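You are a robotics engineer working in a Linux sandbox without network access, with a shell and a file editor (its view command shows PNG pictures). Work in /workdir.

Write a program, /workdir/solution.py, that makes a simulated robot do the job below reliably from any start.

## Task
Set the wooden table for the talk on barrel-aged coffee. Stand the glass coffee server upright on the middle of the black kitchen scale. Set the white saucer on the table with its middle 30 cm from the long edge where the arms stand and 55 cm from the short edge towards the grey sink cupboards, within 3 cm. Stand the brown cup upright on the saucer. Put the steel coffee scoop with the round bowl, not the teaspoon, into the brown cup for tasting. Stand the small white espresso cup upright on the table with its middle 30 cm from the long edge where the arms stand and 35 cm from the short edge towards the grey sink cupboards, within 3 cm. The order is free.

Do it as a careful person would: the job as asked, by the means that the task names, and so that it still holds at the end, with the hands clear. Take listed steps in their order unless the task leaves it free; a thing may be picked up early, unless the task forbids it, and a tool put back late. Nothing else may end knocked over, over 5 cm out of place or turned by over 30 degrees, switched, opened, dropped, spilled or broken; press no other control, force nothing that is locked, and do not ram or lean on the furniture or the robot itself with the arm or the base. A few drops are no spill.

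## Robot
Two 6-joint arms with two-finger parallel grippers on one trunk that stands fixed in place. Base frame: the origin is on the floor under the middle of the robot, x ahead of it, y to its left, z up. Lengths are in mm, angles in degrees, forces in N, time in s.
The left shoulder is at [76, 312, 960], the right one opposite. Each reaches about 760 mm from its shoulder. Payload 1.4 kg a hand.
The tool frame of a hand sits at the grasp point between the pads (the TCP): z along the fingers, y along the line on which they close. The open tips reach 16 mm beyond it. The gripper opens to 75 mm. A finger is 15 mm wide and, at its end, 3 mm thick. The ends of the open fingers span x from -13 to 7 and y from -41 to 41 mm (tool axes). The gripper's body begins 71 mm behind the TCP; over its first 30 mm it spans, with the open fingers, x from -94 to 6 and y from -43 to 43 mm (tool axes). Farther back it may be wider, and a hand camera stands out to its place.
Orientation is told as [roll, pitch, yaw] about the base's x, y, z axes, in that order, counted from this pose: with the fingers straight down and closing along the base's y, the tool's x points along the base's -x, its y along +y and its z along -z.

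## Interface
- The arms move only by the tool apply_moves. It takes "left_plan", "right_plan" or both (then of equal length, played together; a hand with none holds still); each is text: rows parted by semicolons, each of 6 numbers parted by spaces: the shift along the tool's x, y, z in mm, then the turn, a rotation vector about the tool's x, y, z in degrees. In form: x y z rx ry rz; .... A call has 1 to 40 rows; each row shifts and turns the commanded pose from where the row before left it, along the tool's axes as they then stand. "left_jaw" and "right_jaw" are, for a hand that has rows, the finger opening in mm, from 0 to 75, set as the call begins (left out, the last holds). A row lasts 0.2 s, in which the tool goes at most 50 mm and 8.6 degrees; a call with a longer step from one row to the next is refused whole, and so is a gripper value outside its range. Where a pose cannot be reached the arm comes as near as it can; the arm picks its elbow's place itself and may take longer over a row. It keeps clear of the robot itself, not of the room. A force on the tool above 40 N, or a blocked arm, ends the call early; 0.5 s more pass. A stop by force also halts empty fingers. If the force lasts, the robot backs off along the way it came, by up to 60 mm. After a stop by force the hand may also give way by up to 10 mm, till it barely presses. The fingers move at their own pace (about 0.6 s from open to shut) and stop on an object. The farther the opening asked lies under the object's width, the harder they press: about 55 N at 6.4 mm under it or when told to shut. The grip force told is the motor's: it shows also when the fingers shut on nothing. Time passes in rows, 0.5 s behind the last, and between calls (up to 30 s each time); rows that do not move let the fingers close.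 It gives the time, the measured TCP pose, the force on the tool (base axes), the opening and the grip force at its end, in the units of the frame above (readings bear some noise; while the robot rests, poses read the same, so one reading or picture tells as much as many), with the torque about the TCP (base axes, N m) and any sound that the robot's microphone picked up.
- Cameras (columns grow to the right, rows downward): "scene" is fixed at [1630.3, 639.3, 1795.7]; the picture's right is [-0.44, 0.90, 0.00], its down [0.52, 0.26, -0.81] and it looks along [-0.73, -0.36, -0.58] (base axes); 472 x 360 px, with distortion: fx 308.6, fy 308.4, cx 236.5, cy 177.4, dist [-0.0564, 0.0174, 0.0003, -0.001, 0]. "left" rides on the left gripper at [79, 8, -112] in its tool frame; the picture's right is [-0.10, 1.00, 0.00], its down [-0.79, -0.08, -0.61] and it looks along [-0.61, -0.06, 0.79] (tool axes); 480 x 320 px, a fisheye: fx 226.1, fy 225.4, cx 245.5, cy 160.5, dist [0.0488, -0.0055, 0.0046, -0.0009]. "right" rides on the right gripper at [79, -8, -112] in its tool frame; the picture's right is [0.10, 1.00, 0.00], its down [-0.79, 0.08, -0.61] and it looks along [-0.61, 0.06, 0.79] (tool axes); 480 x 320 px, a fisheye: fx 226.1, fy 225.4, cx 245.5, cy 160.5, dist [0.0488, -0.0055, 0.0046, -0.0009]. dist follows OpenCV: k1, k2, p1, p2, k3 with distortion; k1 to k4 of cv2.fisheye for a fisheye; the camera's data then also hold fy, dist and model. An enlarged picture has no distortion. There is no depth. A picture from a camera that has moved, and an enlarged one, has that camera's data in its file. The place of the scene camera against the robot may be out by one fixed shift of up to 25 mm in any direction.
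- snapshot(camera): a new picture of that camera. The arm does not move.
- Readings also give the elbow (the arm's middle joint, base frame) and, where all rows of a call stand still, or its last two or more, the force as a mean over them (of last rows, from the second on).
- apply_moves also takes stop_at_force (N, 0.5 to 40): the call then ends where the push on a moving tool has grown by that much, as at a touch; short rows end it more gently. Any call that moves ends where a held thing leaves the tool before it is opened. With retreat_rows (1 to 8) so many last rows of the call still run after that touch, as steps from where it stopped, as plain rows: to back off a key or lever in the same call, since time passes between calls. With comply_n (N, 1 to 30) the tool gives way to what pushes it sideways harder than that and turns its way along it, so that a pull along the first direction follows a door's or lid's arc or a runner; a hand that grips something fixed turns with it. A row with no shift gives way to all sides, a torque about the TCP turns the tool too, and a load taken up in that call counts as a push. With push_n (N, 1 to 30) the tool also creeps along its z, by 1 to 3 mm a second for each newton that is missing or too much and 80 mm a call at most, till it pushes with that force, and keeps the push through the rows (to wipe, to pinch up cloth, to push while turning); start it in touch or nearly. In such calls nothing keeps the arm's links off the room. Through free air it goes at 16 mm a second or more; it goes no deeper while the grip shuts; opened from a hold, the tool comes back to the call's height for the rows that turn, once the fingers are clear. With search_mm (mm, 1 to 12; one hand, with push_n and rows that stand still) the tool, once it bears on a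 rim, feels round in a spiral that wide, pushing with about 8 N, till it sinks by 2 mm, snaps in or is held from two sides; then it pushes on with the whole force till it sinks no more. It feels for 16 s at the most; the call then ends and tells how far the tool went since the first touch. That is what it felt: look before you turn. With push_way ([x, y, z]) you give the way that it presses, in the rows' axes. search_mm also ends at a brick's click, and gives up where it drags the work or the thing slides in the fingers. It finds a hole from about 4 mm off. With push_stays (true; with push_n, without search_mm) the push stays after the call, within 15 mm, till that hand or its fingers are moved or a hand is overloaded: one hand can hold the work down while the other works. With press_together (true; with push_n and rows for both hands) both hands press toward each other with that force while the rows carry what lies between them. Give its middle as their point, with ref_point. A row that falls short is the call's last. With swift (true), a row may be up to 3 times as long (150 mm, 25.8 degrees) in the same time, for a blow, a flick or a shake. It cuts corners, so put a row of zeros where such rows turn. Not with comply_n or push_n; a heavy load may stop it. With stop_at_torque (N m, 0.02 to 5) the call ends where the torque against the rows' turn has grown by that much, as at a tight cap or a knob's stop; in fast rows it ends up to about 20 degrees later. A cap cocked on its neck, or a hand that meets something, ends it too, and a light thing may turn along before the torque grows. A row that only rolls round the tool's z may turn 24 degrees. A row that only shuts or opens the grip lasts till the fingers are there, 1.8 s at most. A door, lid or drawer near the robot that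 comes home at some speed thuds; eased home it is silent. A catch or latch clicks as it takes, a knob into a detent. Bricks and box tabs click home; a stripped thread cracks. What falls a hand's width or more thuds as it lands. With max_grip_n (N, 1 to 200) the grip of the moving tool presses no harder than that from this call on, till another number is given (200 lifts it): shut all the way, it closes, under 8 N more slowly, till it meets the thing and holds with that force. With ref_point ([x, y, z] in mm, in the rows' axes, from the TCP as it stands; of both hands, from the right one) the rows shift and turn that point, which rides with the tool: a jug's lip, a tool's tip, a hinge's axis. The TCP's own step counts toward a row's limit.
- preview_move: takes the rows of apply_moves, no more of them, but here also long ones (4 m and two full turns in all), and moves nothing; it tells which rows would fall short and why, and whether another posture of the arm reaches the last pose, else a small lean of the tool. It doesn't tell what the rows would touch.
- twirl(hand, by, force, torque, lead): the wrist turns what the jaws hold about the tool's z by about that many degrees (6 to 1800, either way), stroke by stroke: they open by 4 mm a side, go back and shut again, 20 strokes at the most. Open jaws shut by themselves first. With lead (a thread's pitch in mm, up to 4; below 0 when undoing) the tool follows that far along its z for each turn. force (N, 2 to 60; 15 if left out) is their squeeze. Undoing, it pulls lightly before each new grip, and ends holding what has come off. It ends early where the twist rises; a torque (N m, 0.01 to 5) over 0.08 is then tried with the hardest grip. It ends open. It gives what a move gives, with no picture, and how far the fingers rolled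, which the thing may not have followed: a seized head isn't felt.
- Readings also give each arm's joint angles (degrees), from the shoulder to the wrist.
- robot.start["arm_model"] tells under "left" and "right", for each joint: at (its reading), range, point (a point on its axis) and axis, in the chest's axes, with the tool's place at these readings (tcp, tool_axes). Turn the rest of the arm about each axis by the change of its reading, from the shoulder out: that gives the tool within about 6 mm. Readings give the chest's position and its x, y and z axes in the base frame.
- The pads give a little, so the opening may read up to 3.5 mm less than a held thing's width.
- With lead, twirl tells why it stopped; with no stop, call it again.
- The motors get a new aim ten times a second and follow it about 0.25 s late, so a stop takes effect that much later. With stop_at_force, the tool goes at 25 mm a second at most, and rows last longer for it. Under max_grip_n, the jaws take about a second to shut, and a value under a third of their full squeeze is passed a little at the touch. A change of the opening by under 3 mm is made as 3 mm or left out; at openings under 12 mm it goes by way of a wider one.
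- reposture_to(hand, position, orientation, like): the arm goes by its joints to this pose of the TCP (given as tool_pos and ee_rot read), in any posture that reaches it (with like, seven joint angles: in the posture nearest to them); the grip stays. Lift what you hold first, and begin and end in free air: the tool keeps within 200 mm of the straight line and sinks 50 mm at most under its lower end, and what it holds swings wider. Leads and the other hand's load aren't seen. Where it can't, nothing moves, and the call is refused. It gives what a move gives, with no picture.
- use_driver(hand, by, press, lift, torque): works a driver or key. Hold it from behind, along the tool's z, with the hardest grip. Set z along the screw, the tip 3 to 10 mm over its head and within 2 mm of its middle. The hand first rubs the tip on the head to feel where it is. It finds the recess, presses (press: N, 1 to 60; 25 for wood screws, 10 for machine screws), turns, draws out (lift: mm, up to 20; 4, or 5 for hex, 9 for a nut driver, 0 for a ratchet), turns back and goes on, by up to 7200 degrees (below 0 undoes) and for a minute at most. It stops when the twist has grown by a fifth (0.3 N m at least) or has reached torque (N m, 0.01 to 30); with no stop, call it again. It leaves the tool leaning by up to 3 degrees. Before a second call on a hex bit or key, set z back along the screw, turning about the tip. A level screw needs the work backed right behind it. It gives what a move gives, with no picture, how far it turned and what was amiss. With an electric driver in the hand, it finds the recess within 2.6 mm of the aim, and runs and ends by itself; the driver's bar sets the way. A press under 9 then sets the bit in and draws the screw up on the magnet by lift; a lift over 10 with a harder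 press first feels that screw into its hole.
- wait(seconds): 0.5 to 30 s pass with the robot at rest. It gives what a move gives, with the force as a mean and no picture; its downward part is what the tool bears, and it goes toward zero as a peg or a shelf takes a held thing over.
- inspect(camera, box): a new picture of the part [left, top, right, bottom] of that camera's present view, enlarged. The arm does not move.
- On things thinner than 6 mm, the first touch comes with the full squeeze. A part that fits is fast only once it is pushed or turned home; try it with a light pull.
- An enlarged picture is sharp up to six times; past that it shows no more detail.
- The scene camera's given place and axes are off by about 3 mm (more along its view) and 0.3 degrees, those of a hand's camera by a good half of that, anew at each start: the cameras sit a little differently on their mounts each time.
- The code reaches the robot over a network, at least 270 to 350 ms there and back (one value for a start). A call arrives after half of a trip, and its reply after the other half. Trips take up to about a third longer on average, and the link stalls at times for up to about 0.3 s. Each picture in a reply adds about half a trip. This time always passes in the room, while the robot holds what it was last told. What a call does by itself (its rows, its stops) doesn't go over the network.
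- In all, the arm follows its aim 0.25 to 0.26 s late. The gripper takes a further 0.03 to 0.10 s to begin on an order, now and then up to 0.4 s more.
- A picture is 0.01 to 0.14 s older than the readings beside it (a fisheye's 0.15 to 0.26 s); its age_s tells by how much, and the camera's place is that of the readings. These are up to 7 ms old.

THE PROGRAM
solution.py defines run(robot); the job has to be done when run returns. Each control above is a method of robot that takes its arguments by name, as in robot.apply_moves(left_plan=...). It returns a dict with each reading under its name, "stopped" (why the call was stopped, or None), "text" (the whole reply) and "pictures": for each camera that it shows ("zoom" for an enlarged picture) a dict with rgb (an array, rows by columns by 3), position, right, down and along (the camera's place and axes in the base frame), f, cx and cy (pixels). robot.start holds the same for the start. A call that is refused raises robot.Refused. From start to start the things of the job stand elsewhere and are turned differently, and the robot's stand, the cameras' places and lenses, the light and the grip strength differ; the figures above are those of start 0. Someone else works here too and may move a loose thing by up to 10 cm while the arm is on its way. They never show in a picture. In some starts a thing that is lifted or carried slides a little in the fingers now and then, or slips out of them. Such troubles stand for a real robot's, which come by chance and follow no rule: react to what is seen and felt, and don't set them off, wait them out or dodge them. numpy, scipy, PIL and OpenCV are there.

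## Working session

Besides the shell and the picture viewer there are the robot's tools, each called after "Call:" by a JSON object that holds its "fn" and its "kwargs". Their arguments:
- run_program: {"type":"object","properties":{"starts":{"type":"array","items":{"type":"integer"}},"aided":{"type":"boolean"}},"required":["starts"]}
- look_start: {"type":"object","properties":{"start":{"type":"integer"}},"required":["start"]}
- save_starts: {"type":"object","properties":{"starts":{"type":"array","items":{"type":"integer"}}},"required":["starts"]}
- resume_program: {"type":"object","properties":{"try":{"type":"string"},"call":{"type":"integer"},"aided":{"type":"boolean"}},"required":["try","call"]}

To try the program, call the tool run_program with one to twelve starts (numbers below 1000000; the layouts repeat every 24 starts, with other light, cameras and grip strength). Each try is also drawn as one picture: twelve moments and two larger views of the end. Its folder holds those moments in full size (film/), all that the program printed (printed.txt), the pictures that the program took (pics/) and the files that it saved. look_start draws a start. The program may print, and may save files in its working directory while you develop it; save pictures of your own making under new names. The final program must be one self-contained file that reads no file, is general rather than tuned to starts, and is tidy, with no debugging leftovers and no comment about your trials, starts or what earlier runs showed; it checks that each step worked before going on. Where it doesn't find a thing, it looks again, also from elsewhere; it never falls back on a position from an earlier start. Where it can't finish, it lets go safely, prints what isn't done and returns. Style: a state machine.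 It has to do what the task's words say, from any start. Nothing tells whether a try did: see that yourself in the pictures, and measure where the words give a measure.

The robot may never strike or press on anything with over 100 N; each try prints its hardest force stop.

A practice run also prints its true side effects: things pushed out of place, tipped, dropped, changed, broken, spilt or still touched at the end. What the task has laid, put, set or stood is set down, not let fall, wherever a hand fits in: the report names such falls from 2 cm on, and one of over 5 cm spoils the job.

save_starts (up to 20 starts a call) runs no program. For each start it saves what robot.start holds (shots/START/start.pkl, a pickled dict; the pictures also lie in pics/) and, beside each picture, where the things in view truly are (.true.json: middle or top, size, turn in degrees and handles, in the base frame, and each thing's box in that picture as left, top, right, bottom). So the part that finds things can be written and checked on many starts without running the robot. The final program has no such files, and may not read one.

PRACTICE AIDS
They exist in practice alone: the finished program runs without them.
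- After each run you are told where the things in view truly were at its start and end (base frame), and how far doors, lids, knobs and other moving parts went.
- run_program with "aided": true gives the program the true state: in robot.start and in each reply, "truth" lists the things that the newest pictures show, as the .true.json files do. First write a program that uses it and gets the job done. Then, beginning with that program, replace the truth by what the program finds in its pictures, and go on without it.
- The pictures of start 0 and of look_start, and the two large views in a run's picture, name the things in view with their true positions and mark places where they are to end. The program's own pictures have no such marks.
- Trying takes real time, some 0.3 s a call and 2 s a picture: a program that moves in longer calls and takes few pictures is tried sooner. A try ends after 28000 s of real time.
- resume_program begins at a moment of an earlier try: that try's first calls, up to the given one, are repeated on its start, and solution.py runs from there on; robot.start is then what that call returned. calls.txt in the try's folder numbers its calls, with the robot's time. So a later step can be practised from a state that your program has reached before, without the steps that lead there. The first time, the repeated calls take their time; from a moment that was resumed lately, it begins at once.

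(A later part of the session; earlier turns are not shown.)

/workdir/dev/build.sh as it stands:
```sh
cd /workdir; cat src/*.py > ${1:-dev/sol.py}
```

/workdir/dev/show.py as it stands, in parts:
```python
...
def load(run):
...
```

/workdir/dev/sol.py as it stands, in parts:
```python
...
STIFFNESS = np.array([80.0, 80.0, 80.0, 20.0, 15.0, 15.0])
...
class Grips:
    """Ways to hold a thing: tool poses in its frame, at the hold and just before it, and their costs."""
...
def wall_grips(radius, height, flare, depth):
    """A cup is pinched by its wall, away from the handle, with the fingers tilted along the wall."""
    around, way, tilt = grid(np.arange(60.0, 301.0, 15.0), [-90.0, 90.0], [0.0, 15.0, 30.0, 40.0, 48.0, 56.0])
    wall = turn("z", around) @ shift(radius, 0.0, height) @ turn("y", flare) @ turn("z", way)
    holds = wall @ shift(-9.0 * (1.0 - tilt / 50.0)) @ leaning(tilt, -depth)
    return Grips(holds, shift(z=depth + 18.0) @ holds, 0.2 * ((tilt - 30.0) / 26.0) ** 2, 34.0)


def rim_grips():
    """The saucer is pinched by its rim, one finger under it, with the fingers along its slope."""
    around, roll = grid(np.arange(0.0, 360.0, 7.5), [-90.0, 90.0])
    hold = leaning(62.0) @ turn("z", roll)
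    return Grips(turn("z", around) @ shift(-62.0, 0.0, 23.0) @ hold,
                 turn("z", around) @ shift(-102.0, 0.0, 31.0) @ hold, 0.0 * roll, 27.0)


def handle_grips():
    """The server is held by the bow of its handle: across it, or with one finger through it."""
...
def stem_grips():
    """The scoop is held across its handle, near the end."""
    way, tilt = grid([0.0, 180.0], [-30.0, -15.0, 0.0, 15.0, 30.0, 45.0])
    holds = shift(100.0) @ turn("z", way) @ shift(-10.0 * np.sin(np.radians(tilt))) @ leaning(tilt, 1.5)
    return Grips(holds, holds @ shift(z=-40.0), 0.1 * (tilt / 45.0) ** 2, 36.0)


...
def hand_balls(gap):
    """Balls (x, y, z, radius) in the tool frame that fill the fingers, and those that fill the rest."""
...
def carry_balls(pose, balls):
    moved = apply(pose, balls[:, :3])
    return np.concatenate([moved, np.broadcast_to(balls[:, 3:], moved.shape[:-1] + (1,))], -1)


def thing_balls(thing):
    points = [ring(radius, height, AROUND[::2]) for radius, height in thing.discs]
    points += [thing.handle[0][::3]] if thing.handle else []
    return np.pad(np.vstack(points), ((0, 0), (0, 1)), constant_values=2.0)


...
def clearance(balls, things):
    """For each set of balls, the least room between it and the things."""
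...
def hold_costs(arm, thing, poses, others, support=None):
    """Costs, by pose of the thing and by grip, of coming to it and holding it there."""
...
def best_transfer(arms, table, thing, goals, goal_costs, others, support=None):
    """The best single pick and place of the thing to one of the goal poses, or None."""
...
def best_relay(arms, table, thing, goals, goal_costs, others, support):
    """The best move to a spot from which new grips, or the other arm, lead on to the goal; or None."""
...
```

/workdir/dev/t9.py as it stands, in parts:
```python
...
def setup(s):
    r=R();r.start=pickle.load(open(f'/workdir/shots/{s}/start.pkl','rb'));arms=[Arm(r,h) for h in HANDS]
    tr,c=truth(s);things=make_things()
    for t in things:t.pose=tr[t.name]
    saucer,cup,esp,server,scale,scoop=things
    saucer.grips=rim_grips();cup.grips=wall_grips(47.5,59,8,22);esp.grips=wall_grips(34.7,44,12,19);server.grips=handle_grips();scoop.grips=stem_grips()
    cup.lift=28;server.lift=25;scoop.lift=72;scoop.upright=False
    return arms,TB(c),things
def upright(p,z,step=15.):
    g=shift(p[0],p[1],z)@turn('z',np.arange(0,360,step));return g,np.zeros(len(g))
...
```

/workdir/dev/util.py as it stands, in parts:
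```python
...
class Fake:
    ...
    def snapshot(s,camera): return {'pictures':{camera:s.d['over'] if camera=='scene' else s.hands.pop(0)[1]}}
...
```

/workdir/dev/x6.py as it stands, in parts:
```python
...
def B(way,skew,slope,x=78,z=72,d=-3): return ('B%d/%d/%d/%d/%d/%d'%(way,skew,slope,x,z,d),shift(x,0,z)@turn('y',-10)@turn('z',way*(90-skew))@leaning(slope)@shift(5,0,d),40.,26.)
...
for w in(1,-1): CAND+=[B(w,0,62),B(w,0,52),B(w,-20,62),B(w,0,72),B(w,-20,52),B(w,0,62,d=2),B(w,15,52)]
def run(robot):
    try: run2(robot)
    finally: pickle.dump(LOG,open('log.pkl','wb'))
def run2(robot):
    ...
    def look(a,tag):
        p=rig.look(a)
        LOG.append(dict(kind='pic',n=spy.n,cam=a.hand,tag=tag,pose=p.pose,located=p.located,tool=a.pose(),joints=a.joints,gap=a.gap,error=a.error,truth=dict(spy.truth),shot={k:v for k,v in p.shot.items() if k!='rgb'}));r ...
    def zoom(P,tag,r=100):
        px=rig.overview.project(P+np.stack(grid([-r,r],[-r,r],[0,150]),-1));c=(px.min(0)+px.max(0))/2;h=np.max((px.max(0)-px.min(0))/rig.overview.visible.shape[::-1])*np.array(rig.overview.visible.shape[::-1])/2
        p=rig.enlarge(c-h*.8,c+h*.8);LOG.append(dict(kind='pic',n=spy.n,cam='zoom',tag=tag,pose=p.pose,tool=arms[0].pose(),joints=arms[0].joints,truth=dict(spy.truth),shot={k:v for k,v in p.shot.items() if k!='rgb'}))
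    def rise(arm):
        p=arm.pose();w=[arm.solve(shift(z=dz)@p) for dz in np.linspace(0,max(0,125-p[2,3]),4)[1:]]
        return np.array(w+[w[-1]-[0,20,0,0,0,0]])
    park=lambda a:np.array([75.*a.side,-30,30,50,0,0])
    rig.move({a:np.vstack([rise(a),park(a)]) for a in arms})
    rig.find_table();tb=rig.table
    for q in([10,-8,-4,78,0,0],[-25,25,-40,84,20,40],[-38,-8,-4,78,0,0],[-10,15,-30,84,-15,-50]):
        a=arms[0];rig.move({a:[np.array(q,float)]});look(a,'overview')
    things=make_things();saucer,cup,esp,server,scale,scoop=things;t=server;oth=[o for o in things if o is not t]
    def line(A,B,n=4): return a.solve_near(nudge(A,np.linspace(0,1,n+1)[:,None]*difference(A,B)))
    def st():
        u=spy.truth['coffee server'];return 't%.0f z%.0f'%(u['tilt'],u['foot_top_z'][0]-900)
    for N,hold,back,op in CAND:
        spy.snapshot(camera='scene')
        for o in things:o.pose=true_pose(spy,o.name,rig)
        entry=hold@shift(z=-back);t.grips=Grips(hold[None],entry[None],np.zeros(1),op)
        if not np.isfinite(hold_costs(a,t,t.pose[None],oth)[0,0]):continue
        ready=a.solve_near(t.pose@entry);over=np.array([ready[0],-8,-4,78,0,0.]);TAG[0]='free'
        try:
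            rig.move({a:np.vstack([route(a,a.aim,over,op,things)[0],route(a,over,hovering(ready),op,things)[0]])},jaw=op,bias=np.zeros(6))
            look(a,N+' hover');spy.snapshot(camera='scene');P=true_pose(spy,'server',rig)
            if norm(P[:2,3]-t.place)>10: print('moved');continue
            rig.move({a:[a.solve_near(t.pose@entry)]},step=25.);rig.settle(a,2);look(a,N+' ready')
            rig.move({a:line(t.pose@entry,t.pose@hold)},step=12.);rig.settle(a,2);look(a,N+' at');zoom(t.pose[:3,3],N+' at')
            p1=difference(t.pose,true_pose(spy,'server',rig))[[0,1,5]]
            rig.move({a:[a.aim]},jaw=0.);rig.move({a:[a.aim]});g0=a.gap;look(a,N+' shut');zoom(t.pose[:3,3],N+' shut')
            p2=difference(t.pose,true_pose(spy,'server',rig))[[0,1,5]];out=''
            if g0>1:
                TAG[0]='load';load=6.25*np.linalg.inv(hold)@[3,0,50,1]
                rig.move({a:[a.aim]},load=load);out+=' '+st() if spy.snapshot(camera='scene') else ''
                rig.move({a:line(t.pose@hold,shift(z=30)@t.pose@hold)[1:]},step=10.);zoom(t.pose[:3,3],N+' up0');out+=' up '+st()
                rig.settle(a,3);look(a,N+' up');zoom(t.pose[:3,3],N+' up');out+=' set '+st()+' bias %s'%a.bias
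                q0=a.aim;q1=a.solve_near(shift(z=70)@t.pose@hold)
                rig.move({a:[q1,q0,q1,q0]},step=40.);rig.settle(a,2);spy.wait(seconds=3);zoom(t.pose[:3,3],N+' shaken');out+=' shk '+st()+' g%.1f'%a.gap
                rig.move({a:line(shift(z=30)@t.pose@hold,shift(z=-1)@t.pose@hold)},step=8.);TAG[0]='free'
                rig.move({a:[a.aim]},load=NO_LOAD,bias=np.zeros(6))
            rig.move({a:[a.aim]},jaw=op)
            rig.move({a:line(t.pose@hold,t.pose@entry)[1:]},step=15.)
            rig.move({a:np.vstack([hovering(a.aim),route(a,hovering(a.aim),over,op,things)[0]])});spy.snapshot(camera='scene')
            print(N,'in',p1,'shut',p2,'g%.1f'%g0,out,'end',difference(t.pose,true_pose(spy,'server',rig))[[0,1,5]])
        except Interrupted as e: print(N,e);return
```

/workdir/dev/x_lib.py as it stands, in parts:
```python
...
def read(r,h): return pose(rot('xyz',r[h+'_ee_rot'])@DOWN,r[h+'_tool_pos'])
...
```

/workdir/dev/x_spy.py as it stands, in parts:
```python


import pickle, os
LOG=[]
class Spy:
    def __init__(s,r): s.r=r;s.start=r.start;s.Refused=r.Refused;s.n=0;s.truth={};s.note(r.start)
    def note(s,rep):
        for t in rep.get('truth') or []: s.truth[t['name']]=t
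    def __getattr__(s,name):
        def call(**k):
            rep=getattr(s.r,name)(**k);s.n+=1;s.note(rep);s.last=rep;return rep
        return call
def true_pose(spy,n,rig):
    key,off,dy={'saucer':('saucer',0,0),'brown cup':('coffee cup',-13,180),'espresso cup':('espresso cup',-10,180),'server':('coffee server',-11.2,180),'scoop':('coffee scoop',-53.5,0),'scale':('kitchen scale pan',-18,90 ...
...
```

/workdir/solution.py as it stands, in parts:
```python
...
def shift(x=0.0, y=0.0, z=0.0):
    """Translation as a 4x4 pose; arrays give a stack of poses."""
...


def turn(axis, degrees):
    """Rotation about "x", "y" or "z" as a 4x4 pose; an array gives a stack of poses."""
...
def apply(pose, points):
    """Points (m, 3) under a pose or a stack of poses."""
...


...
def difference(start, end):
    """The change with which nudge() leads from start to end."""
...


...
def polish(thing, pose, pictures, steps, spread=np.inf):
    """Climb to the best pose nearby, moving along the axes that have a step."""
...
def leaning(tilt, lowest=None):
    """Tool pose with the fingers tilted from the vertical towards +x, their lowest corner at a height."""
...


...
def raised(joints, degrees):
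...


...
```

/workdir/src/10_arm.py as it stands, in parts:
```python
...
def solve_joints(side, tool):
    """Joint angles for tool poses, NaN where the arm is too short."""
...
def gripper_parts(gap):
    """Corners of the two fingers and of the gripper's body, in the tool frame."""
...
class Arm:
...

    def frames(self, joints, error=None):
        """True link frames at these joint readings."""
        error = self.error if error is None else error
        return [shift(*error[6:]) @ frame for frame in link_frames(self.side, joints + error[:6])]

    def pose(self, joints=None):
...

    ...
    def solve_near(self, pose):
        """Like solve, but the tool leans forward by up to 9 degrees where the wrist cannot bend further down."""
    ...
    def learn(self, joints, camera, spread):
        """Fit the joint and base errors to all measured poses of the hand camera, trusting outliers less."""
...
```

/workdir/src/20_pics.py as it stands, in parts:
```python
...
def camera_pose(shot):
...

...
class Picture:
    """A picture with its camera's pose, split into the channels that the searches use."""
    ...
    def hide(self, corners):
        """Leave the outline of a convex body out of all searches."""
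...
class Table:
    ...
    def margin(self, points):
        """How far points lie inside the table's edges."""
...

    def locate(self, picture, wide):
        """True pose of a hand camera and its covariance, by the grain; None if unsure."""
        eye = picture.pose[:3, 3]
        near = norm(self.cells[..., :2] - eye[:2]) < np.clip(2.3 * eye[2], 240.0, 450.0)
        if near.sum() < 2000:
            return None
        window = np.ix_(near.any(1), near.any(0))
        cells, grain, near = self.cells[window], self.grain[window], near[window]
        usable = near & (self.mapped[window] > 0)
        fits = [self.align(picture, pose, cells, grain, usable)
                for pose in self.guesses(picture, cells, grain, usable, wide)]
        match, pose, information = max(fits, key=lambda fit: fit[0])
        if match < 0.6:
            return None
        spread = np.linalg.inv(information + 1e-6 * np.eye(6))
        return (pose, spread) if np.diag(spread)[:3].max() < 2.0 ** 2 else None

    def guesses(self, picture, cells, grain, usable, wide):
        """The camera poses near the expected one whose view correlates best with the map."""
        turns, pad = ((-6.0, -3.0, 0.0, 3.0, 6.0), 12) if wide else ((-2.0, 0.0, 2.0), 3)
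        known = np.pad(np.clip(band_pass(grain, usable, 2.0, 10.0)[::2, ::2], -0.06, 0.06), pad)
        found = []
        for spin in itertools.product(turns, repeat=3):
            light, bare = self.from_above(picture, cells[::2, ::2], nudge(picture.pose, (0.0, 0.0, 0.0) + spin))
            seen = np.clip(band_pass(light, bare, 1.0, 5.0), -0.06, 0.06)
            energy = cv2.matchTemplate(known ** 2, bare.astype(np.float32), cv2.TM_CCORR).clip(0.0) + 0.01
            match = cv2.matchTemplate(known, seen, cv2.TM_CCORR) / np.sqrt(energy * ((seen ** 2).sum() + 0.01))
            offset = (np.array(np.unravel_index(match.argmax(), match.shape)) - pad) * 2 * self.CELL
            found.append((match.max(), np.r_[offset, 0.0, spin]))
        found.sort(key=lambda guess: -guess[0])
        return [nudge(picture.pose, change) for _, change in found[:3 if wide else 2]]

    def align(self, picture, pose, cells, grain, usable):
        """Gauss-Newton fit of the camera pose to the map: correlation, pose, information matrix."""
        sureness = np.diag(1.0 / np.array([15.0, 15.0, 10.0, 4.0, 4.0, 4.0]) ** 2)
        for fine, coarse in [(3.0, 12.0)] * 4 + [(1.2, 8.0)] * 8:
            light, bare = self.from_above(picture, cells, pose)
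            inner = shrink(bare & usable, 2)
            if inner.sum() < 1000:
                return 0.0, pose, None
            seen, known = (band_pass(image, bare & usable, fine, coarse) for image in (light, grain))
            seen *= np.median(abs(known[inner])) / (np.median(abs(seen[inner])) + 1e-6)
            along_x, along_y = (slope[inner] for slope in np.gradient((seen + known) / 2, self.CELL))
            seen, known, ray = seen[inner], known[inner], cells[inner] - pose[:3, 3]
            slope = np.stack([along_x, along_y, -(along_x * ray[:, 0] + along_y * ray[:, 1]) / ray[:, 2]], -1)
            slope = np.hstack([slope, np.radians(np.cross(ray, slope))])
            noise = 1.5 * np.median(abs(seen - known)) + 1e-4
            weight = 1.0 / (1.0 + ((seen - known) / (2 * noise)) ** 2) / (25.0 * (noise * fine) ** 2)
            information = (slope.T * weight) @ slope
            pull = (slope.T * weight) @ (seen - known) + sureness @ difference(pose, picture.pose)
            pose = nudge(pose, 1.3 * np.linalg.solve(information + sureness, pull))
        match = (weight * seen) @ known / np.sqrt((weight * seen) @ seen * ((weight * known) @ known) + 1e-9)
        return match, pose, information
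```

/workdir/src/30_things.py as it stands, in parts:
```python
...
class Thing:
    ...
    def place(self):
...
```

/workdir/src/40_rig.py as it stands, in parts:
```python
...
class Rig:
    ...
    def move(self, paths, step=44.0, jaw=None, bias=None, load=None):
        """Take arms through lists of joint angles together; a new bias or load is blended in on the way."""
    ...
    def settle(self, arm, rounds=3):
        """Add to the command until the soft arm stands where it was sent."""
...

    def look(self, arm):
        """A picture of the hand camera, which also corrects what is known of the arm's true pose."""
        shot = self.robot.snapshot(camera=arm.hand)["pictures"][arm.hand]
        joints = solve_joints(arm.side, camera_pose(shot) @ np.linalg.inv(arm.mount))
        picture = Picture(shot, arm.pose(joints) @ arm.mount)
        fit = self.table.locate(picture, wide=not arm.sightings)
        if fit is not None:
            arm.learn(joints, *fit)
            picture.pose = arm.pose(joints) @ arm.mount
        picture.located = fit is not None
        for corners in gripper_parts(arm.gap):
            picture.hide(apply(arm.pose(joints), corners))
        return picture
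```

```bash
cd /workdir && python3 - <<'E'
p='src/40_rig.py';s=open(p).read()
a=s.index('    def look(')
s=s[:a]+'''    def look(self, arm):
        """A picture of the hand camera, with the hand itself left out."""
        return self.hand_picture(arm, self.robot.snapshot(camera=arm.hand)["pictures"][arm.hand])

    @staticmethod
    def hand_picture(arm, shot):
        tool = arm.pose(arm.joints_of(shot))
        picture = Picture(shot, tool @ arm.mount)
        for corners in gripper_parts(arm.gap):
            picture.hide(apply(tool, corners))
        return picture

    def calibrate(self, arm, picture):
        """Correct what is known of the arm's true pose by the grain in a picture of its camera."""
        fit = self.table.locate(picture)
        if fit is not None:
            arm.learn(arm.joints_of(picture.shot), *fit)


'''
open(p,'w').write(s)
p='src/10_arm.py';s=open(p).read()
s=s.replace('''    def frames(self''','''    def joints_of(self, shot):
        """The joint readings that belong to a picture of the hand camera."""
        return solve_joints(self.side, camera_pose(shot) @ np.linalg.inv(self.mount))

    def frames(self''')
open(p,'w').write(s)
p='src/20_pics.py';s=open(p).read()
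s=s.replace("def locate(self, picture, wide):","def locate(self, picture):").replace("self.guesses(picture, cells, grain, usable, wide)","self.guesses(picture, cells, grain, usable)").replace("grain, usable, wide):","grain, usable):")
s=s.replace("turns, pad = ((-6.0, -3.0, 0.0, 3.0, 6.0), 12) if wide else ((-2.0, 0.0, 2.0), 3)","turns, pad = (-6.0, -3.0, 0.0, 3.0, 6.0), 12").replace("found[:3 if wide else 2]","found[:3]")
open(p,'w').write(s)
p='dev/x6.py';s=open(p).read()
a=s.index('def B(');b=s.index('def run(')
s=s[:a]+'''def B(way,skew,slope,h,z=55,x=79,lean=10): return ('B%d/%d/%d/h%d/z%d/x%d/l%d'%(way,skew,slope,h,z,x,lean),shift(x,0,72)@turn('y',-lean)@turn('z',way*(90-skew))@shift(h,0,z-72)@leaning(slope)@shift(-7,0,-16),48.,26.)
CAND=[]
for w in(1,-1): CAND+=[B(w,0,70,12),B(w,0,70,17),B(w,-15,70,14),B(w,0,62,11),B(w,0,62,16),B(w,-15,62,13),B(w,0,70,14,lean=18),B(w,-30,70,14),B(w,0,70,22)]
'''+s[b:]
s=s.replace("located=p.located,","")
s=s.replace('''    for q in([10,-8,-4,78,0,0],[-25,25,-40,84,20,40],[-38,-8,-4,78,0,0],[-10,15,-30,84,-15,-50]):
        a=arms[0];rig.move({a:[np.array(q,float)]});look(a,'overview')''','''    for q in([-10,-8,-4,78,0,0],[-25,10,-22,84,35,90],[-40,25,-40,84,20,40],[-10,20,-35,84,-30,-100]):
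        a=arms[0];rig.move({a:[np.array(q,float)]});rig.calibrate(a,look(a,'overview'))
    print(len(a.sightings),a.error)''')
s=s.replace("rig.settle(a,2);look(a,N+' ready')","rig.settle(a,2);T0=t.pose;t.pose,sc=polish(t,t.pose,[look(a,N+' ready')],(4,4,2,0,0,3));fit=difference(T0,t.pose)[[0,1,2,5]]")
s=s.replace("difference(t.pose,true_pose(","difference(T0,true_pose(").replace("print(N,'in'","print(N,fit,'in'")
s=s.replace("q1=a.solve_near(shift(z=70)@t.pose@hold)","q1=raised(q0,5)+[0,0,0,0,4,0]")
s=s.replace("rig.move({a:[a.aim]},load=load);out+=' '+st() if spy.snapshot(camera='scene') else ''","rig.move({a:[a.aim]},load=load)")
s=s.replace("out+=' set '+st()+' bias %s'%a.bias","out+=' set '+st()")
open(p,'w').write(s)
E
cat src/*.py dev/x_spy.py dev/x6.py > solution.py && python3 -c "import solution"; bash dev/build.sh
```

```text
(no output)
```

Call:
{"fn": "run_program", "kwargs": {"starts": [6,19,20,22], "aided": true}}

```text
start 6: the program ran to its end; ended at 372 s after 292 calls; force stops 0; side effects: none; picture: runs/010_start6/film.png
truly, at the start (base frame, mm): coffee server middle [500.0, 119.0, 960.0], turned -90.0 degrees; kitchen scale pan top [688.0, 288.0, 918.0], turned -90.0 degrees; saucer middle [711.0, -18.0, 910.0], turned 23.0 degrees; tasting table top [850.0, 75.0, 900.0], turned -90.0 degrees; coffee cup middle [440.0, -91.0, 929.0], turned -3.0 degrees; espresso cup middle [610.0, -315.0, 922.0], turned 53.0 degrees; coffee scoop middle [469.0, 379.0, 912.0], turned 132.0 degrees; server lid middle [500.0, 108.0, 1017.0], turned -90.0 degrees; kitchen scale middle [670.0, 288.0, 909.0], turned -90.0 degrees
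truly, at the end (base frame, mm): coffee server middle [575.0, 151.0, 960.0], turned -117.0 degrees; kitchen scale pan top [688.0, 289.0, 918.0], turned -90.0 degrees; saucer middle [711.0, -18.0, 910.0], turned 23.0 degrees; tasting table top [850.0, 75.0, 900.0], turned -90.0 degrees; coffee cup middle [440.0, -91.0, 929.0], turned -3.0 degrees; espresso cup middle [610.0, -315.0, 922.0], turned 53.0 degrees; coffee scoop middle [469.0, 379.0, 912.0], turned 132.0 degrees; server lid middle [570.0, 141.0, 1017.0], turned -117.0 degrees; kitchen scale tare button middle [584.0, 234.0, 919.0], slid to -0.0 (shut 0.0, open 2.0); kitchen scale middle [670.0, 289.0, 909.0], turned -90.0 degrees
truly, parts that move: kitchen scale tare button slides from 0 (shut) to 2 (open) mm: -0 at the start, -0 to -0 on the way, -0 at the end
4 [-0.6 -0.1 -0.3  0.9  1.7 -1.6 -2.7 -6.3  0.7]
B-1/0/70/h12/z55/x79/l10 [3.8 0.3 1.6 0.9] in [ 2.2  1.  -4. ] shut [ 5.8 -2.9 -6. ] g11.2  up t11 z-8 set t12 z-3 shk t10 z6 g11.2 end [ 5.  9. -5.]
B-1/0/70/h17/z55/x79/l10 [2.7 0.3 2.1 0.4] in [1. 0. 0.] shut [ 0.8  3.  -1. ] g12.8  up t7 z-4 set t4 z20 shk t3 z26 g12.0 end [6.2 4.  1. ]
B-1/-15/70/h14/z55/x79/l10 [ 2.7 -0.3  1.3  0.5] in [-0.2  0.  -1. ] shut [-0.4  3.  -2. ] g11.8  up t4 z-2 set t1 z28 shk t1 z27 g11.6 end [ 1.8  5.  -1. ]
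B-1/0/62/h11/z55/x79/l10 [ 1.5 -0.3  2.2  0. ] in [ 1.6  0.  -2. ] shut [ 4.4  1.1 -3. ] g12.6  up t11 z-8 set t9 z7 shk t9 z12 g11.6 end [10.4  7.1 -3. ]
B-1/0/62/h16/z55/x79/l10 [ 2.3  0.2  1.4 -0.1] in [ 5.   1.2 -5. ] shut [ 6.7  2.3 -7. ] g12.4  up t10 z-7 set t9 z8 shk t8 z11 g11.4 end [15.5  7.3 -8. ]
B-1/-15/62/h13/z55/x79/l10 [ 2.5 -3.9  0.3 -0.8] in [ 1.6  0.1 -2. ] shut [ 2.3  2.2 -4. ] g14.2  up t11 z-8 set t11 z3 shk t10 z5 g11.6 end [13.6  5.9  3. ]
B-1/0/70/h14/z55/x79/l18 [ 1.1 -1.2  2.1 -0.1] in [ 9.5 -2.5 -8. ] shut [ 10.   -1.3 -11. ] g0.0  end [ 11.1  -3.4 -10. ]
B-1/0/70/h22/z55/x79/l10 [ 1.8 -3.4  1.8  0.1] in [ 3.1  0.4 -5. ] shut [ 3.1  0.4 -5. ] g12.4  up t5 z-1 set t3 z23 shk t3 z26 g11.8 end [ 6.3 -1.7 -4. ]

start 19: the program ran to its end; ended at 288 s after 225 calls; force stops 0; side effects: none; picture: runs/010_start19/film.png
truly, at the start (base frame, mm): coffee server middle [421.0, -20.0, 960.0], turned 88.0 degrees; kitchen scale pan top [638.0, 163.0, 918.0], turned -90.0 degrees; saucer middle [685.0, -143.0, 910.0], turned -11.0 degrees; tasting table top [800.0, -75.0, 900.0], turned -90.0 degrees; coffee cup middle [434.0, -248.0, 929.0], turned -100.0 degrees; espresso cup middle [544.0, -407.0, 922.0], turned -80.0 degrees; coffee scoop middle [444.0, 193.0, 912.0], turned 71.0 degrees; server lid middle [421.0, -9.0, 1017.0], turned 88.0 degrees; kitchen scale middle [620.0, 163.0, 909.0], turned -90.0 degrees
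truly, at the end (base frame, mm): coffee server middle [452.0, -35.0, 960.0], turned 117.0 degrees; kitchen scale pan top [638.0, 163.0, 918.0], turned -90.0 degrees; saucer middle [685.0, -143.0, 910.0], turned -11.0 degrees; tasting table top [800.0, -75.0, 900.0], turned -90.0 degrees; coffee cup middle [434.0, -248.0, 929.0], turned -100.0 degrees; espresso cup middle [544.0, -407.0, 922.0], turned -80.0 degrees; coffee scoop middle [444.0, 193.0, 912.0], turned 71.0 degrees; server lid middle [447.0, -25.0, 1017.0], turned 117.0 degrees; kitchen scale tare button middle [534.0, 108.0, 919.0], slid to -0.0 (shut 0.0, open 2.0)
truly, parts that move: kitchen scale tare button slides from 0 (shut) to 2 (open) mm: -0 at the start, -0 to -0 on the way, -0 at the end
4 [-0.5 -0.  -0.4 -1.4  1.9 -1.7 -9.8 -0.7  0.5]
B1/0/70/h12/z55/x79/l10 [ 2.2  2.   2.1 -0.3] in [0. 0. 0.] shut [ 0. -2.  0.] g11.9  up t3 z5 set t1 z25 shk t1 z29 g11.9 end [ 2. -1.  0.]
B1/0/70/h17/z55/x79/l10 [ 3.9  0.6  1.5 -0.1] in [ 1.6 -1.   2. ] shut [ 1.2 -3.   4. ] g12.5  up t3 z7 set t2 z25 shk t3 z25 g12.2 end [ 4.4 -3.   3. ]
B1/-15/70/h14/z55/x79/l10 [1.9 1.9 2.4 1.3] in [-0.2 -0.   1. ] shut [ 0.6 -2.   2. ] g12.2  up t3 z14 set t2 z22 shk t2 z24 g11.6 end [ 0.4 -4.  -2. ]
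B1/0/62/h11/z55/x79/l10 [1.9 1.2 2.2 0.5] in [ 2.2 -1.   4. ] shut [ 5. -1.  5.] g12.8  up t7 z1 set t7 z13 shk t7 z12 g11.6 end [ 4.8 -8.   6. ]
B1/0/62/h16/z55/x79/l10 [-0.4  0.6  2.8  0.5] in [ 3.8 -2.2  6. ] shut [ 5.5 -2.2  8. ] g12.5  up t7 z4 set t7 z11 shk t7 z11 g11.6 end [ 1.5 -6.2  8. ]
B1/0/70/h14/z55/x79/l18 [ 3.5  2.3  1.9 -0.1] in [9.5 1.5 8. ] shut [12.3 -4.  15. ] g0.0  end [12.4  6.1 14. ]

start 20: the program ran to its end; ended at 375 s after 301 calls; force stops 0; side effects: none; picture: runs/010_start20/film.png
truly, at the start (base frame, mm): coffee server middle [500.0, 254.0, 960.0], turned -90.0 degrees; kitchen scale pan top [688.0, 423.0, 918.0], turned -90.0 degrees; saucer middle [665.0, 181.0, 910.0], turned 92.0 degrees; tasting table top [850.0, 75.0, 900.0], turned -90.0 degrees; coffee cup middle [482.0, 20.0, 929.0], turned 137.0 degrees; espresso cup middle [425.0, -219.0, 922.0], turned -160.0 degrees; coffee scoop middle [463.0, 453.0, 912.0], turned -52.0 degrees; server lid middle [500.0, 243.0, 1017.0], turned -90.0 degrees; kitchen scale middle [670.0, 423.0, 909.0], turned -90.0 degrees
truly, at the end (base frame, mm): coffee server middle [560.0, 293.0, 968.0], turned -97.0 degrees; kitchen scale pan top [689.0, 424.0, 918.0], turned -91.0 degrees; saucer middle [665.0, 181.0, 910.0], turned 92.0 degrees; tasting table top [850.0, 75.0, 900.0], turned -90.0 degrees; coffee cup middle [482.0, 20.0, 929.0], turned 137.0 degrees; espresso cup middle [425.0, -219.0, 922.0], turned -160.0 degrees; coffee scoop middle [463.0, 453.0, 912.0], turned -52.0 degrees; server lid middle [556.0, 274.0, 1023.0], turned -97.0 degrees; kitchen scale tare button middle [585.0, 370.0, 919.0], slid to -0.0 (shut 0.0, open 2.0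); kitchen scale middle [671.0, 424.0, 909.0], turned -91.0 degrees
truly, parts that move: kitchen scale tare button slides from 0 (shut) to 2 (open) mm: -0 at the start, -0 to -0 on the way, -0 at the end
4 [ 0.1  0.4 -0.2  0.5  0.5 -1.1  1.6 -6.5 -1.5]
B-1/0/70/h12/z55/x79/l10 [-4.3  1.   1.2  0.6] in [0. 0. 0.] shut [-0.2  2.  -1. ] g11.5  up t7 z-4 set t5 z14 shk t4 z19 g11.0 end [6. 8. 5.]
B-1/0/70/h17/z55/x79/l10 [-5.4  0.   1.5  2. ] in [0. 0. 0.] shut [-0.2  3.  -1. ] g11.8  up t8 z-5 set t5 z20 shk t5 z19 g11.3 end [6.8 9.1 4. ]
B-1/-15/70/h14/z55/x79/l10 [-0.7  1.3 -0.5  1.8] in [-0.2 -0.  -1. ] shut [-0.6  0.9 -3. ] g11.5  up t6 z-4 set t4 z17 shk t3 z23 g11.3 end [ 2.6  5.9 -2. ]
B-1/0/62/h11/z55/x79/l10 [-1.7  0.2 -0.2  0.4] in [ 1.6  1.  -2. ] shut [ 3.4  0.9 -3. ] g12.2  up t10 z-6 set t8 z12 shk t7 z14 g11.3 end [ 7.   9.9 -5. ]
B-1/0/62/h16/z55/x79/l10 [-2.1 -0.1 -0.4  0.2] in [ 3.2  1.  -4. ] shut [ 5.8  1.  -6. ] g12.2  up t10 z-6 set t8 z10 shk t8 z15 g11.5 end [  7.1   9.1 -10. ]
B-1/-15/62/h13/z55/x79/l10 [-1.2 -0.6 -2.2  0.7] in [1. 0. 0.] shut [ 2.8  1.  -1. ] g12.5  up t10 z-7 set t9 z5 shk t8 z10 g11.3 end [14.2 -0.1  6. ]
B-1/0/70/h14/z55/x79/l18 [-4.2  0.5  0.1  1. ] in [ 6.6 -1.9 -7. ] shut [  6.1  -0.8 -10. ] g0.0  end [  7.1  -1.8 -10. ]
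B-1/0/70/h22/z55/x79/l10 [-0.6  1.3 -1.1  0.3] in [ 0.4  0.1 -3. ] shut [ 2.2  0.2 -4. ] g12.5  up t10 z-3 set t9 z13 shk t8 z16 g11.3 end [ 8.  -1.2  5. ]

start 22: the program ran to its end; ended at 423 s after 319 calls; force stops 0; side effects: none; picture: runs/010_start22/film.png
truly, at the start (base frame, mm): coffee server middle [408.0, 186.0, 960.0], turned 8.0 degrees; kitchen scale pan top [688.0, 398.0, 918.0], turned -90.0 degrees; saucer middle [669.0, 159.0, 910.0], turned -9.0 degrees; tasting table top [850.0, 75.0, 900.0], turned -90.0 degrees; coffee cup middle [461.0, -7.0, 929.0], turned 138.0 degrees; espresso cup middle [551.0, -166.0, 922.0], turned -30.0 degrees; coffee scoop middle [404.0, 435.0, 912.0], turned -101.0 degrees; server lid middle [419.0, 187.0, 1017.0], turned 8.0 degrees; kitchen scale middle [670.0, 398.0, 909.0], turned -90.0 degrees
truly, at the end (base frame, mm): coffee server middle [406.0, 125.0, 960.0], turned 30.0 degrees; kitchen scale pan top [688.0, 398.0, 918.0], turned -90.0 degrees; saucer middle [669.0, 159.0, 910.0], turned -9.0 degrees; tasting table top [850.0, 75.0, 900.0], turned -90.0 degrees; coffee cup middle [461.0, -7.0, 929.0], turned 138.0 degrees; espresso cup middle [551.0, -166.0, 922.0], turned -30.0 degrees; coffee scoop middle [404.0, 435.0, 912.0], turned -101.0 degrees; server lid middle [416.0, 130.0, 1017.0], turned 30.0 degrees; kitchen scale middle [670.0, 398.0, 909.0], turned -90.0 degrees
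truly, parts that move: kitchen scale tare button slides from 0 (shut) to 2 (open) mm: -0 at the start, -0 to -0 on the way, -0 at the end
4 [ -0.1  -0.5  -0.4  -3.5   0.3  -2.9 -20.6   8.5  -1.8]
B1/0/70/h12/z55/x79/l10 [-1.7 -0.5 -0.5  1.2] in [ 0. -1.  0.] shut [-4.  -0.8  1. ] g12.1  up t3 z19 set t1 z29 shk t1 z28 g12.1 end [-4.  -0.8  1. ]
B1/0/70/h17/z55/x79/l10 [-1.5  0.1 -0.4  0. ] in [-0.   0.2  1. ] shut [-3.1  0.6  3. ] g12.5  up t4 z18 set t1 z29 shk t2 z25 g12.1 end [-3.  -3.8  1. ]
B1/-15/70/h14/z55/x79/l10 [ 0.6  0.4 -1.  -1.1] in [0. 0. 0.] shut [-1.  0.  0.] g11.9  up t5 z7 set t1 z26 shk t1 z30 g11.7 end [-3. -2.  0.]
B1/0/62/h11/z55/x79/l10 [-1.9 -0.4 -0.9  0.2] in [-1.2 -2.2  4. ] shut [-3.2 -3.2  4. ] g13.2  up t10 z-1 set t8 z11 shk t7 z14 g11.4 end [-2.1 -8.4  3. ]
B1/0/62/h16/z55/x79/l10 [-1.2 -0.3 -1.3  0.5] in [ 0.7 -4.9  6. ] shut [-1.3 -6.1  5. ] g13.0  up t10 z-6 set t7 z12 shk t7 z14 g11.4 end [  1.6 -11.7   7. ]
B1/-15/62/h13/z55/x79/l10 [ 0.9  0.1 -0.5 -1.6] in [-1. -1.  0.] shut [ 1.1 -4.2 -1. ] g12.5  up t9 z-6 set t7 z12 shk t7 z15 g11.4 end [  3.4 -14.5  -8. ]
B1/0/70/h14/z55/x79/l18 [-0.6  3.   0.5 -0.1] in [ 2.6 -7.7  7. ] shut [  0.4 -10.1  10. ] g0.0  end [  3.4 -11.1  10. ]
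B1/-30/70/h14/z55/x79/l10 [-0.   0.4 -0.5  0.2] in [0. 0. 0.] shut [-2.1 -0.8  1. ] g11.2  up t5 z1 set t1 z26 shk t0 z29 g11.2 end [-2.1 -1.8  1. ]
B1/0/70/h22/z55/x79/l10 [ 2.7  1.1 -1.6 -0.2] in [ 1.5 -4.9  6. ] shut [ 1.5 -4.9  6. ] g11.9  up t5 z-4 set t2 z23 shk t1 z26 g11.9 end [ 2.4 -2.8  7. ]
```

```bash
cd /workdir/dev && cat > t18.py <<'E'
from t9 import *
import sol
def B(way,skew,slope,h,z=55,x=79,lean=6,roll=0): return shift(x,0,72)@turn('y',-lean)@turn('z',way*(90-skew))@shift(h,0,z-72)@leaning(slope)@turn('z',roll)@shift(-7,0,-16)
G=[];N=[];C=[]
for w in(1,-1):
    for sk,c in((-35,.2),(-25,0),(-15,0),(-5,.3),(3,.8)):
        for sl,c2 in((66,.4),(71,0)): G.append(B(w,sk,sl,14));N.append('B%d/%d/%d'%(w,sk,sl));C.append(c+c2)
    if 'top' in sys.argv:
      for sk,c in((-25,0),(-15,0),(-5,.3),(3,.8)):
        for sl,h,z in((42,22,65),(50,24,69),(56,25,72)): G.append(B(w,sk,sl,h,z,roll=180));N.append('T%d/%d/%d'%(w,sk,sl));C.append(c+.5)
G=np.array(G)
for s in range(24):
    arms,tb,things=setup(s);sv=[t for t in things if t.name=='server'][0];sc=[t for t in things if t.name=='scale'][0]
    sv.grips=Grips(G,G@shift(z=-45),np.array(C),26.);out=[]
    for oth in([o for o in things if o is not sv],[sc]):
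        P0=sv.pose
        for it in range(4):
            g,c=upright(apply(sc.pose,np.array([[18.,0,0]]))[0],18.,10.)
            p=best_transfer(arms,tb,sv,g,c,oth,sc) or best_relay(arms,tb,sv,g,c,oth,sc)
            if p is None: out.append('STUCK');break
            out.append('%s %s %.1f'%(p.arm.hand[0],N[int(np.argmin(abs(G-p.hold).sum((1,2))))],p.cost));sv.pose=p.goal
            if p.final:break
        sv.pose=P0;out.append('||')
    print(s,' '.join(out))
E
python3 - <<'E'
s=open('t9.py').read()
s=s.replace("    saucer,cup,esp,server,scale,scoop=things\n    saucer.grips=rim_grips();cup.grips=wall_grips(47.5,59,8,22);esp.grips=wall_grips(34.7,44,12,19);server.grips=handle_grips();scoop.grips=stem_grips()\n    cup.lift=28;server.lift=25;scoop.lift=72;scoop.upright=False\n","")
s=s.replace("saucer,cup,esp,server,scale,scoop=things","scale,saucer,cup,server,esp,scoop=things")
open('t9.py','w').write(s)
s=open('x6.py').read();s=s.replace("saucer,cup,esp,server,scale,scoop=things","scale,saucer,cup,server,esp,scoop=things");open('x6.py','w').write(s)
E
grep -n "=things" x6.py; python3 t18.py > /tmp/a.txt & python3 t18.py top > /tmp/b.txt; wait; paste -d'\n' /tmp/a.txt /tmp/b.txt
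```

```text
34:    things=make_things();scale,saucer,cup,server,esp,scoop=things;t=server;oth=[o for o in things if o is not t]
0 l B1/-5/66 1.3 || l B1/-25/66 0.8 ||
0 l B1/-5/66 1.3 || l B1/-25/66 0.8 ||
1 l B-1/-25/66 0.9 || l B-1/-25/66 0.8 ||
1 l B-1/-25/66 0.9 || l B-1/-25/66 0.8 ||
2 l B-1/-25/66 0.9 || l B-1/-25/66 0.9 ||
2 l B-1/-25/66 0.9 || l B-1/-25/66 0.9 ||
3 r B1/3/71 5.3 l B1/-25/66 0.8 || r B1/3/71 4.4 l B1/-25/66 0.8 ||
3 l T-1/3/56 4.7 l B-1/-5/66 1.4 || l T-1/3/56 3.7 l B-1/-15/66 1.1 ||
4 l B1/-25/66 0.9 || l B1/-25/66 0.9 ||
4 l B1/-25/66 0.9 || l B1/-25/66 0.9 ||
5 l B-1/-25/66 1.0 || l B-1/-25/66 1.0 ||
5 l B-1/-25/66 1.0 || l B-1/-25/66 1.0 ||
6 l B-1/-25/66 0.8 || l B-1/-25/66 0.8 ||
6 l B-1/-25/66 0.8 || l B-1/-25/66 0.8 ||
7 l B1/-35/71 1.0 || l B1/-25/66 0.9 ||
7 l B1/-35/71 1.0 || l B1/-25/66 0.9 ||
8 l B1/-35/71 1.1 || l B1/-25/66 0.9 ||
8 l B1/-35/71 1.1 || l B1/-25/66 0.9 ||
9 l B-1/-35/66 2.0 || l B-1/-25/66 0.9 ||
9 l B-1/-35/66 2.0 || l B-1/-25/66 0.9 ||
10 l B-1/-25/66 0.9 || l B-1/-25/66 0.8 ||
10 l B-1/-25/66 0.9 || l B-1/-25/66 0.8 ||
11 l B-1/-25/66 0.9 || l B-1/-25/66 0.9 ||
11 l B-1/-25/66 0.9 || l B-1/-25/66 0.9 ||
12 l B1/3/66 2.6 || l B1/3/66 1.9 ||
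12 l B1/3/66 2.6 || l B1/3/66 1.9 ||
13 l B1/-25/66 0.9 || l B1/-25/66 0.9 ||
13 l B1/-25/66 0.9 || l B1/-25/66 0.9 ||
14 l B-1/-25/66 1.0 || l B-1/-25/66 1.0 ||
14 l B-1/-25/66 1.0 || l B-1/-25/66 1.0 ||
15 l B-1/-25/66 0.8 || l B-1/-25/66 0.8 ||
15 l B-1/-25/66 0.8 || l B-1/-25/66 0.8 ||
16 r B1/-15/66 2.5 l B1/-25/66 0.8 || r B1/-15/66 1.9 l B1/-25/66 0.9 ||
16 r B1/-15/66 2.5 l B1/-25/66 0.8 || r B1/-15/66 1.9 l B1/-25/66 0.9 ||
17 l B-1/-5/66 2.2 || l B-1/-25/66 0.9 ||
17 l B-1/-5/66 2.2 || l B-1/-25/66 0.9 ||
18 STUCK || STUCK ||
18 l T1/3/42 3.3 l B1/-5/66 1.4 || l T1/3/42 2.4 l B1/-15/66 1.0 ||
19 l B1/-25/66 0.9 || l B1/-25/66 0.9 ||
19 l B1/-25/66 0.9 || l B1/-25/66 0.9 ||
20 l B-1/-25/66 0.9 || l B-1/-25/66 0.9 ||
20 l B-1/-25/66 0.9 || l B-1/-25/66 0.9 ||
21 l B1/-25/66 0.9 || l B1/-25/66 0.9 ||
21 l B1/-25/66 0.9 || l B1/-25/66 0.9 ||
22 l B1/-25/66 0.9 || l B1/-25/66 0.8 ||
22 l B1/-25/66 0.9 || l B1/-25/66 0.8 ||
23 l B1/3/66 2.3 || r B1/-25/66 0.9 ||
23 l B1/3/66 2.3 || r B1/-25/66 0.9 ||
```

```bash
cd /workdir/dev && cat > t19.py <<'E'
from t9 import *
def B(way,skew,slope,h,z=55,x=79,lean=6,roll=0): return shift(x,0,72)@turn('y',-lean)@turn('z',way*(90-skew))@shift(h,0,z-72)@leaning(slope)@turn('z',roll)@shift(-7,0,-16)
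def A(tilt,roll,x,z,side=0): return shift(x,0,z)@turn('x',side)@turn('z',180)@leaning(tilt)@turn('z',roll)@shift(z=-16)
F={'B':[B(w,sk,sl,14) for w in(1,-1) for sk in(-35,-25,-15,-5,3) for sl in(66,71)],
 'T':[B(w,sk,sl,h,z,roll=180) for w in(1,-1) for sk in(-25,-15,-5,3) for sl,h,z in((42,22,65),(50,24,69),(56,25,72))],
 'A':[A(0,180,72,85),A(-15,180,76,85),A(-28,180,78,88),A(-40,180,76,92)],
 'A2':[A(0,180,72,85),A(-15,180,76,85),A(-28,180,78,88)]}
rng=np.random.default_rng(0);R={k:[] for k in F};D=[]
for s in range(24):
    arms,tb,things=setup(s);sv=things[3];sc=things[0]
    n=200;d=rng.uniform(30,100,n)*(np.arange(n)>=100);a=rng.uniform(0,7,n)
    P=shift(sv.place[0]+d*np.cos(a),sv.place[1]+d*np.sin(a))@turn('z',rng.uniform(0,360,n))
    ok=(clearance(carry_balls(P,thing_balls(sv)),[sc])>10)&(tb.margin(P[:,:3,3])>65);P=P[ok];D.append(d[ok]>0)
    for k,G in F.items():
        G=np.array(G);sv.grips=Grips(G,G@shift(z=-40),np.zeros(len(G)),26.)
        R[k].append(np.min([hold_costs(a,sv,P,[sc]).min(1) for a in arms],0))
R={k:np.concatenate(v) for k,v in R.items()};D=np.concatenate(D)
for ks in('B','B T','B A','B A2','B T A'):
    c=np.min([R[k] for k in ks.split()],0);print(ks,[(np.isfinite(c[m]).mean().round(3),(c[m]<.7).mean().round(3)) for m in(~D,D)])
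sv.pose=np.eye(4);sv.blocks=sv.blocks[:-1]
for g in F['A']:
    f,r=[carry_balls(g,b) for b in hand_balls(26.)];print(clearance(f[None],[sv]),clearance(r[None],[sv]))
E
python3 t19.py
```

```text
B [(np.float64(0.97), np.float64(0.957)), (np.float64(0.944), np.float64(0.933))]
B T [(np.float64(0.99), np.float64(0.988)), (np.float64(0.974), np.float64(0.964))]
B A [(np.float64(1.0), np.float64(1.0)), (np.float64(0.981), np.float64(0.975))]
B A2 [(np.float64(0.991), np.float64(0.983)), (np.float64(0.966), np.float64(0.958))]
B T A [(np.float64(1.0), np.float64(1.0)), (np.float64(0.987), np.float64(0.982))]
[12.8] [61.9]
[16.2] [39.1]
[12.2] [20.6]
[3.6] [4.3]
```

```bash
cd /workdir/dev && cat > t20.py <<'E'
from show import *
X=[];Y=[]
for run in('010_start6','010_start19','010_start20','010_start22'):
    L=pickle.load(open(f'/workdir/runs/{run}/log.pkl','rb'));x=[];y=[]
    for e in L:
        if e['kind']=='move':m=e
        if e['kind']=='pic' and e['tag'].endswith('shaken'):
            x.append(np.radians(m['sag'])*STIFFNESS);y.append(np.radians(m['sag']+m['bias']+m['aim']-m['joints']))
    x,y=np.array(x),np.array(y);print(run,(x*x).sum(0)/(x*y).sum(0),'torque',x.mean(0).round(2).tolist(),'defl',np.degrees(y.mean(0)),np.degrees(y.std(0)))
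E
python3 t20.py
```

```text
010_start6 [  nan 119.5  90.1   9.7   8.9   9.3] torque [0.0, -2.93, -2.71, -1.24, -0.15, -0.38] defl [ 0.1 -1.4 -1.7 -7.3 -0.9 -2.4] [0.2 0.1 0.2 0.8 0.8 0.2]
010_start19 [  nan 120.7  73.4  10.9  11.2  12.1] torque [0.0, -2.8, -1.98, -0.43, 0.59, 0.4] defl [-0.2 -1.3 -1.5 -2.4  3.   1.9] [0.1 0.2 0.4 0.7 0.6 0.2]
010_start20 [  nan 100.4  97.5   9.6   9.    9.6] torque [0.0, -2.7, -2.67, -1.18, -0.2, -0.38] defl [-0.1 -1.5 -1.6 -7.1 -1.3 -2.3] [0.1 0.2 0.2 0.8 0.8 0.3]
010_start22 [  nan 105.8 115.5   8.4   8.4  10.2] torque [0.0, -2.17, -2.38, -0.85, -0.5, 0.37] defl [-0.  -1.2 -1.2 -5.9 -3.3  2.1] [0.2 0.2 0.2 2.  2.1 0.3]/workdir/dev/t20.py:9: RuntimeWarning: invalid value encountered in divide
  x,y=np.array(x),np.array(y);print(run,(x*x).sum(0)/(x*y).sum(0),'torque',x.mean(0).round(2).tolist(),'defl',np.degrees(y.mean(0)),np.degrees(y.std(0)))
```

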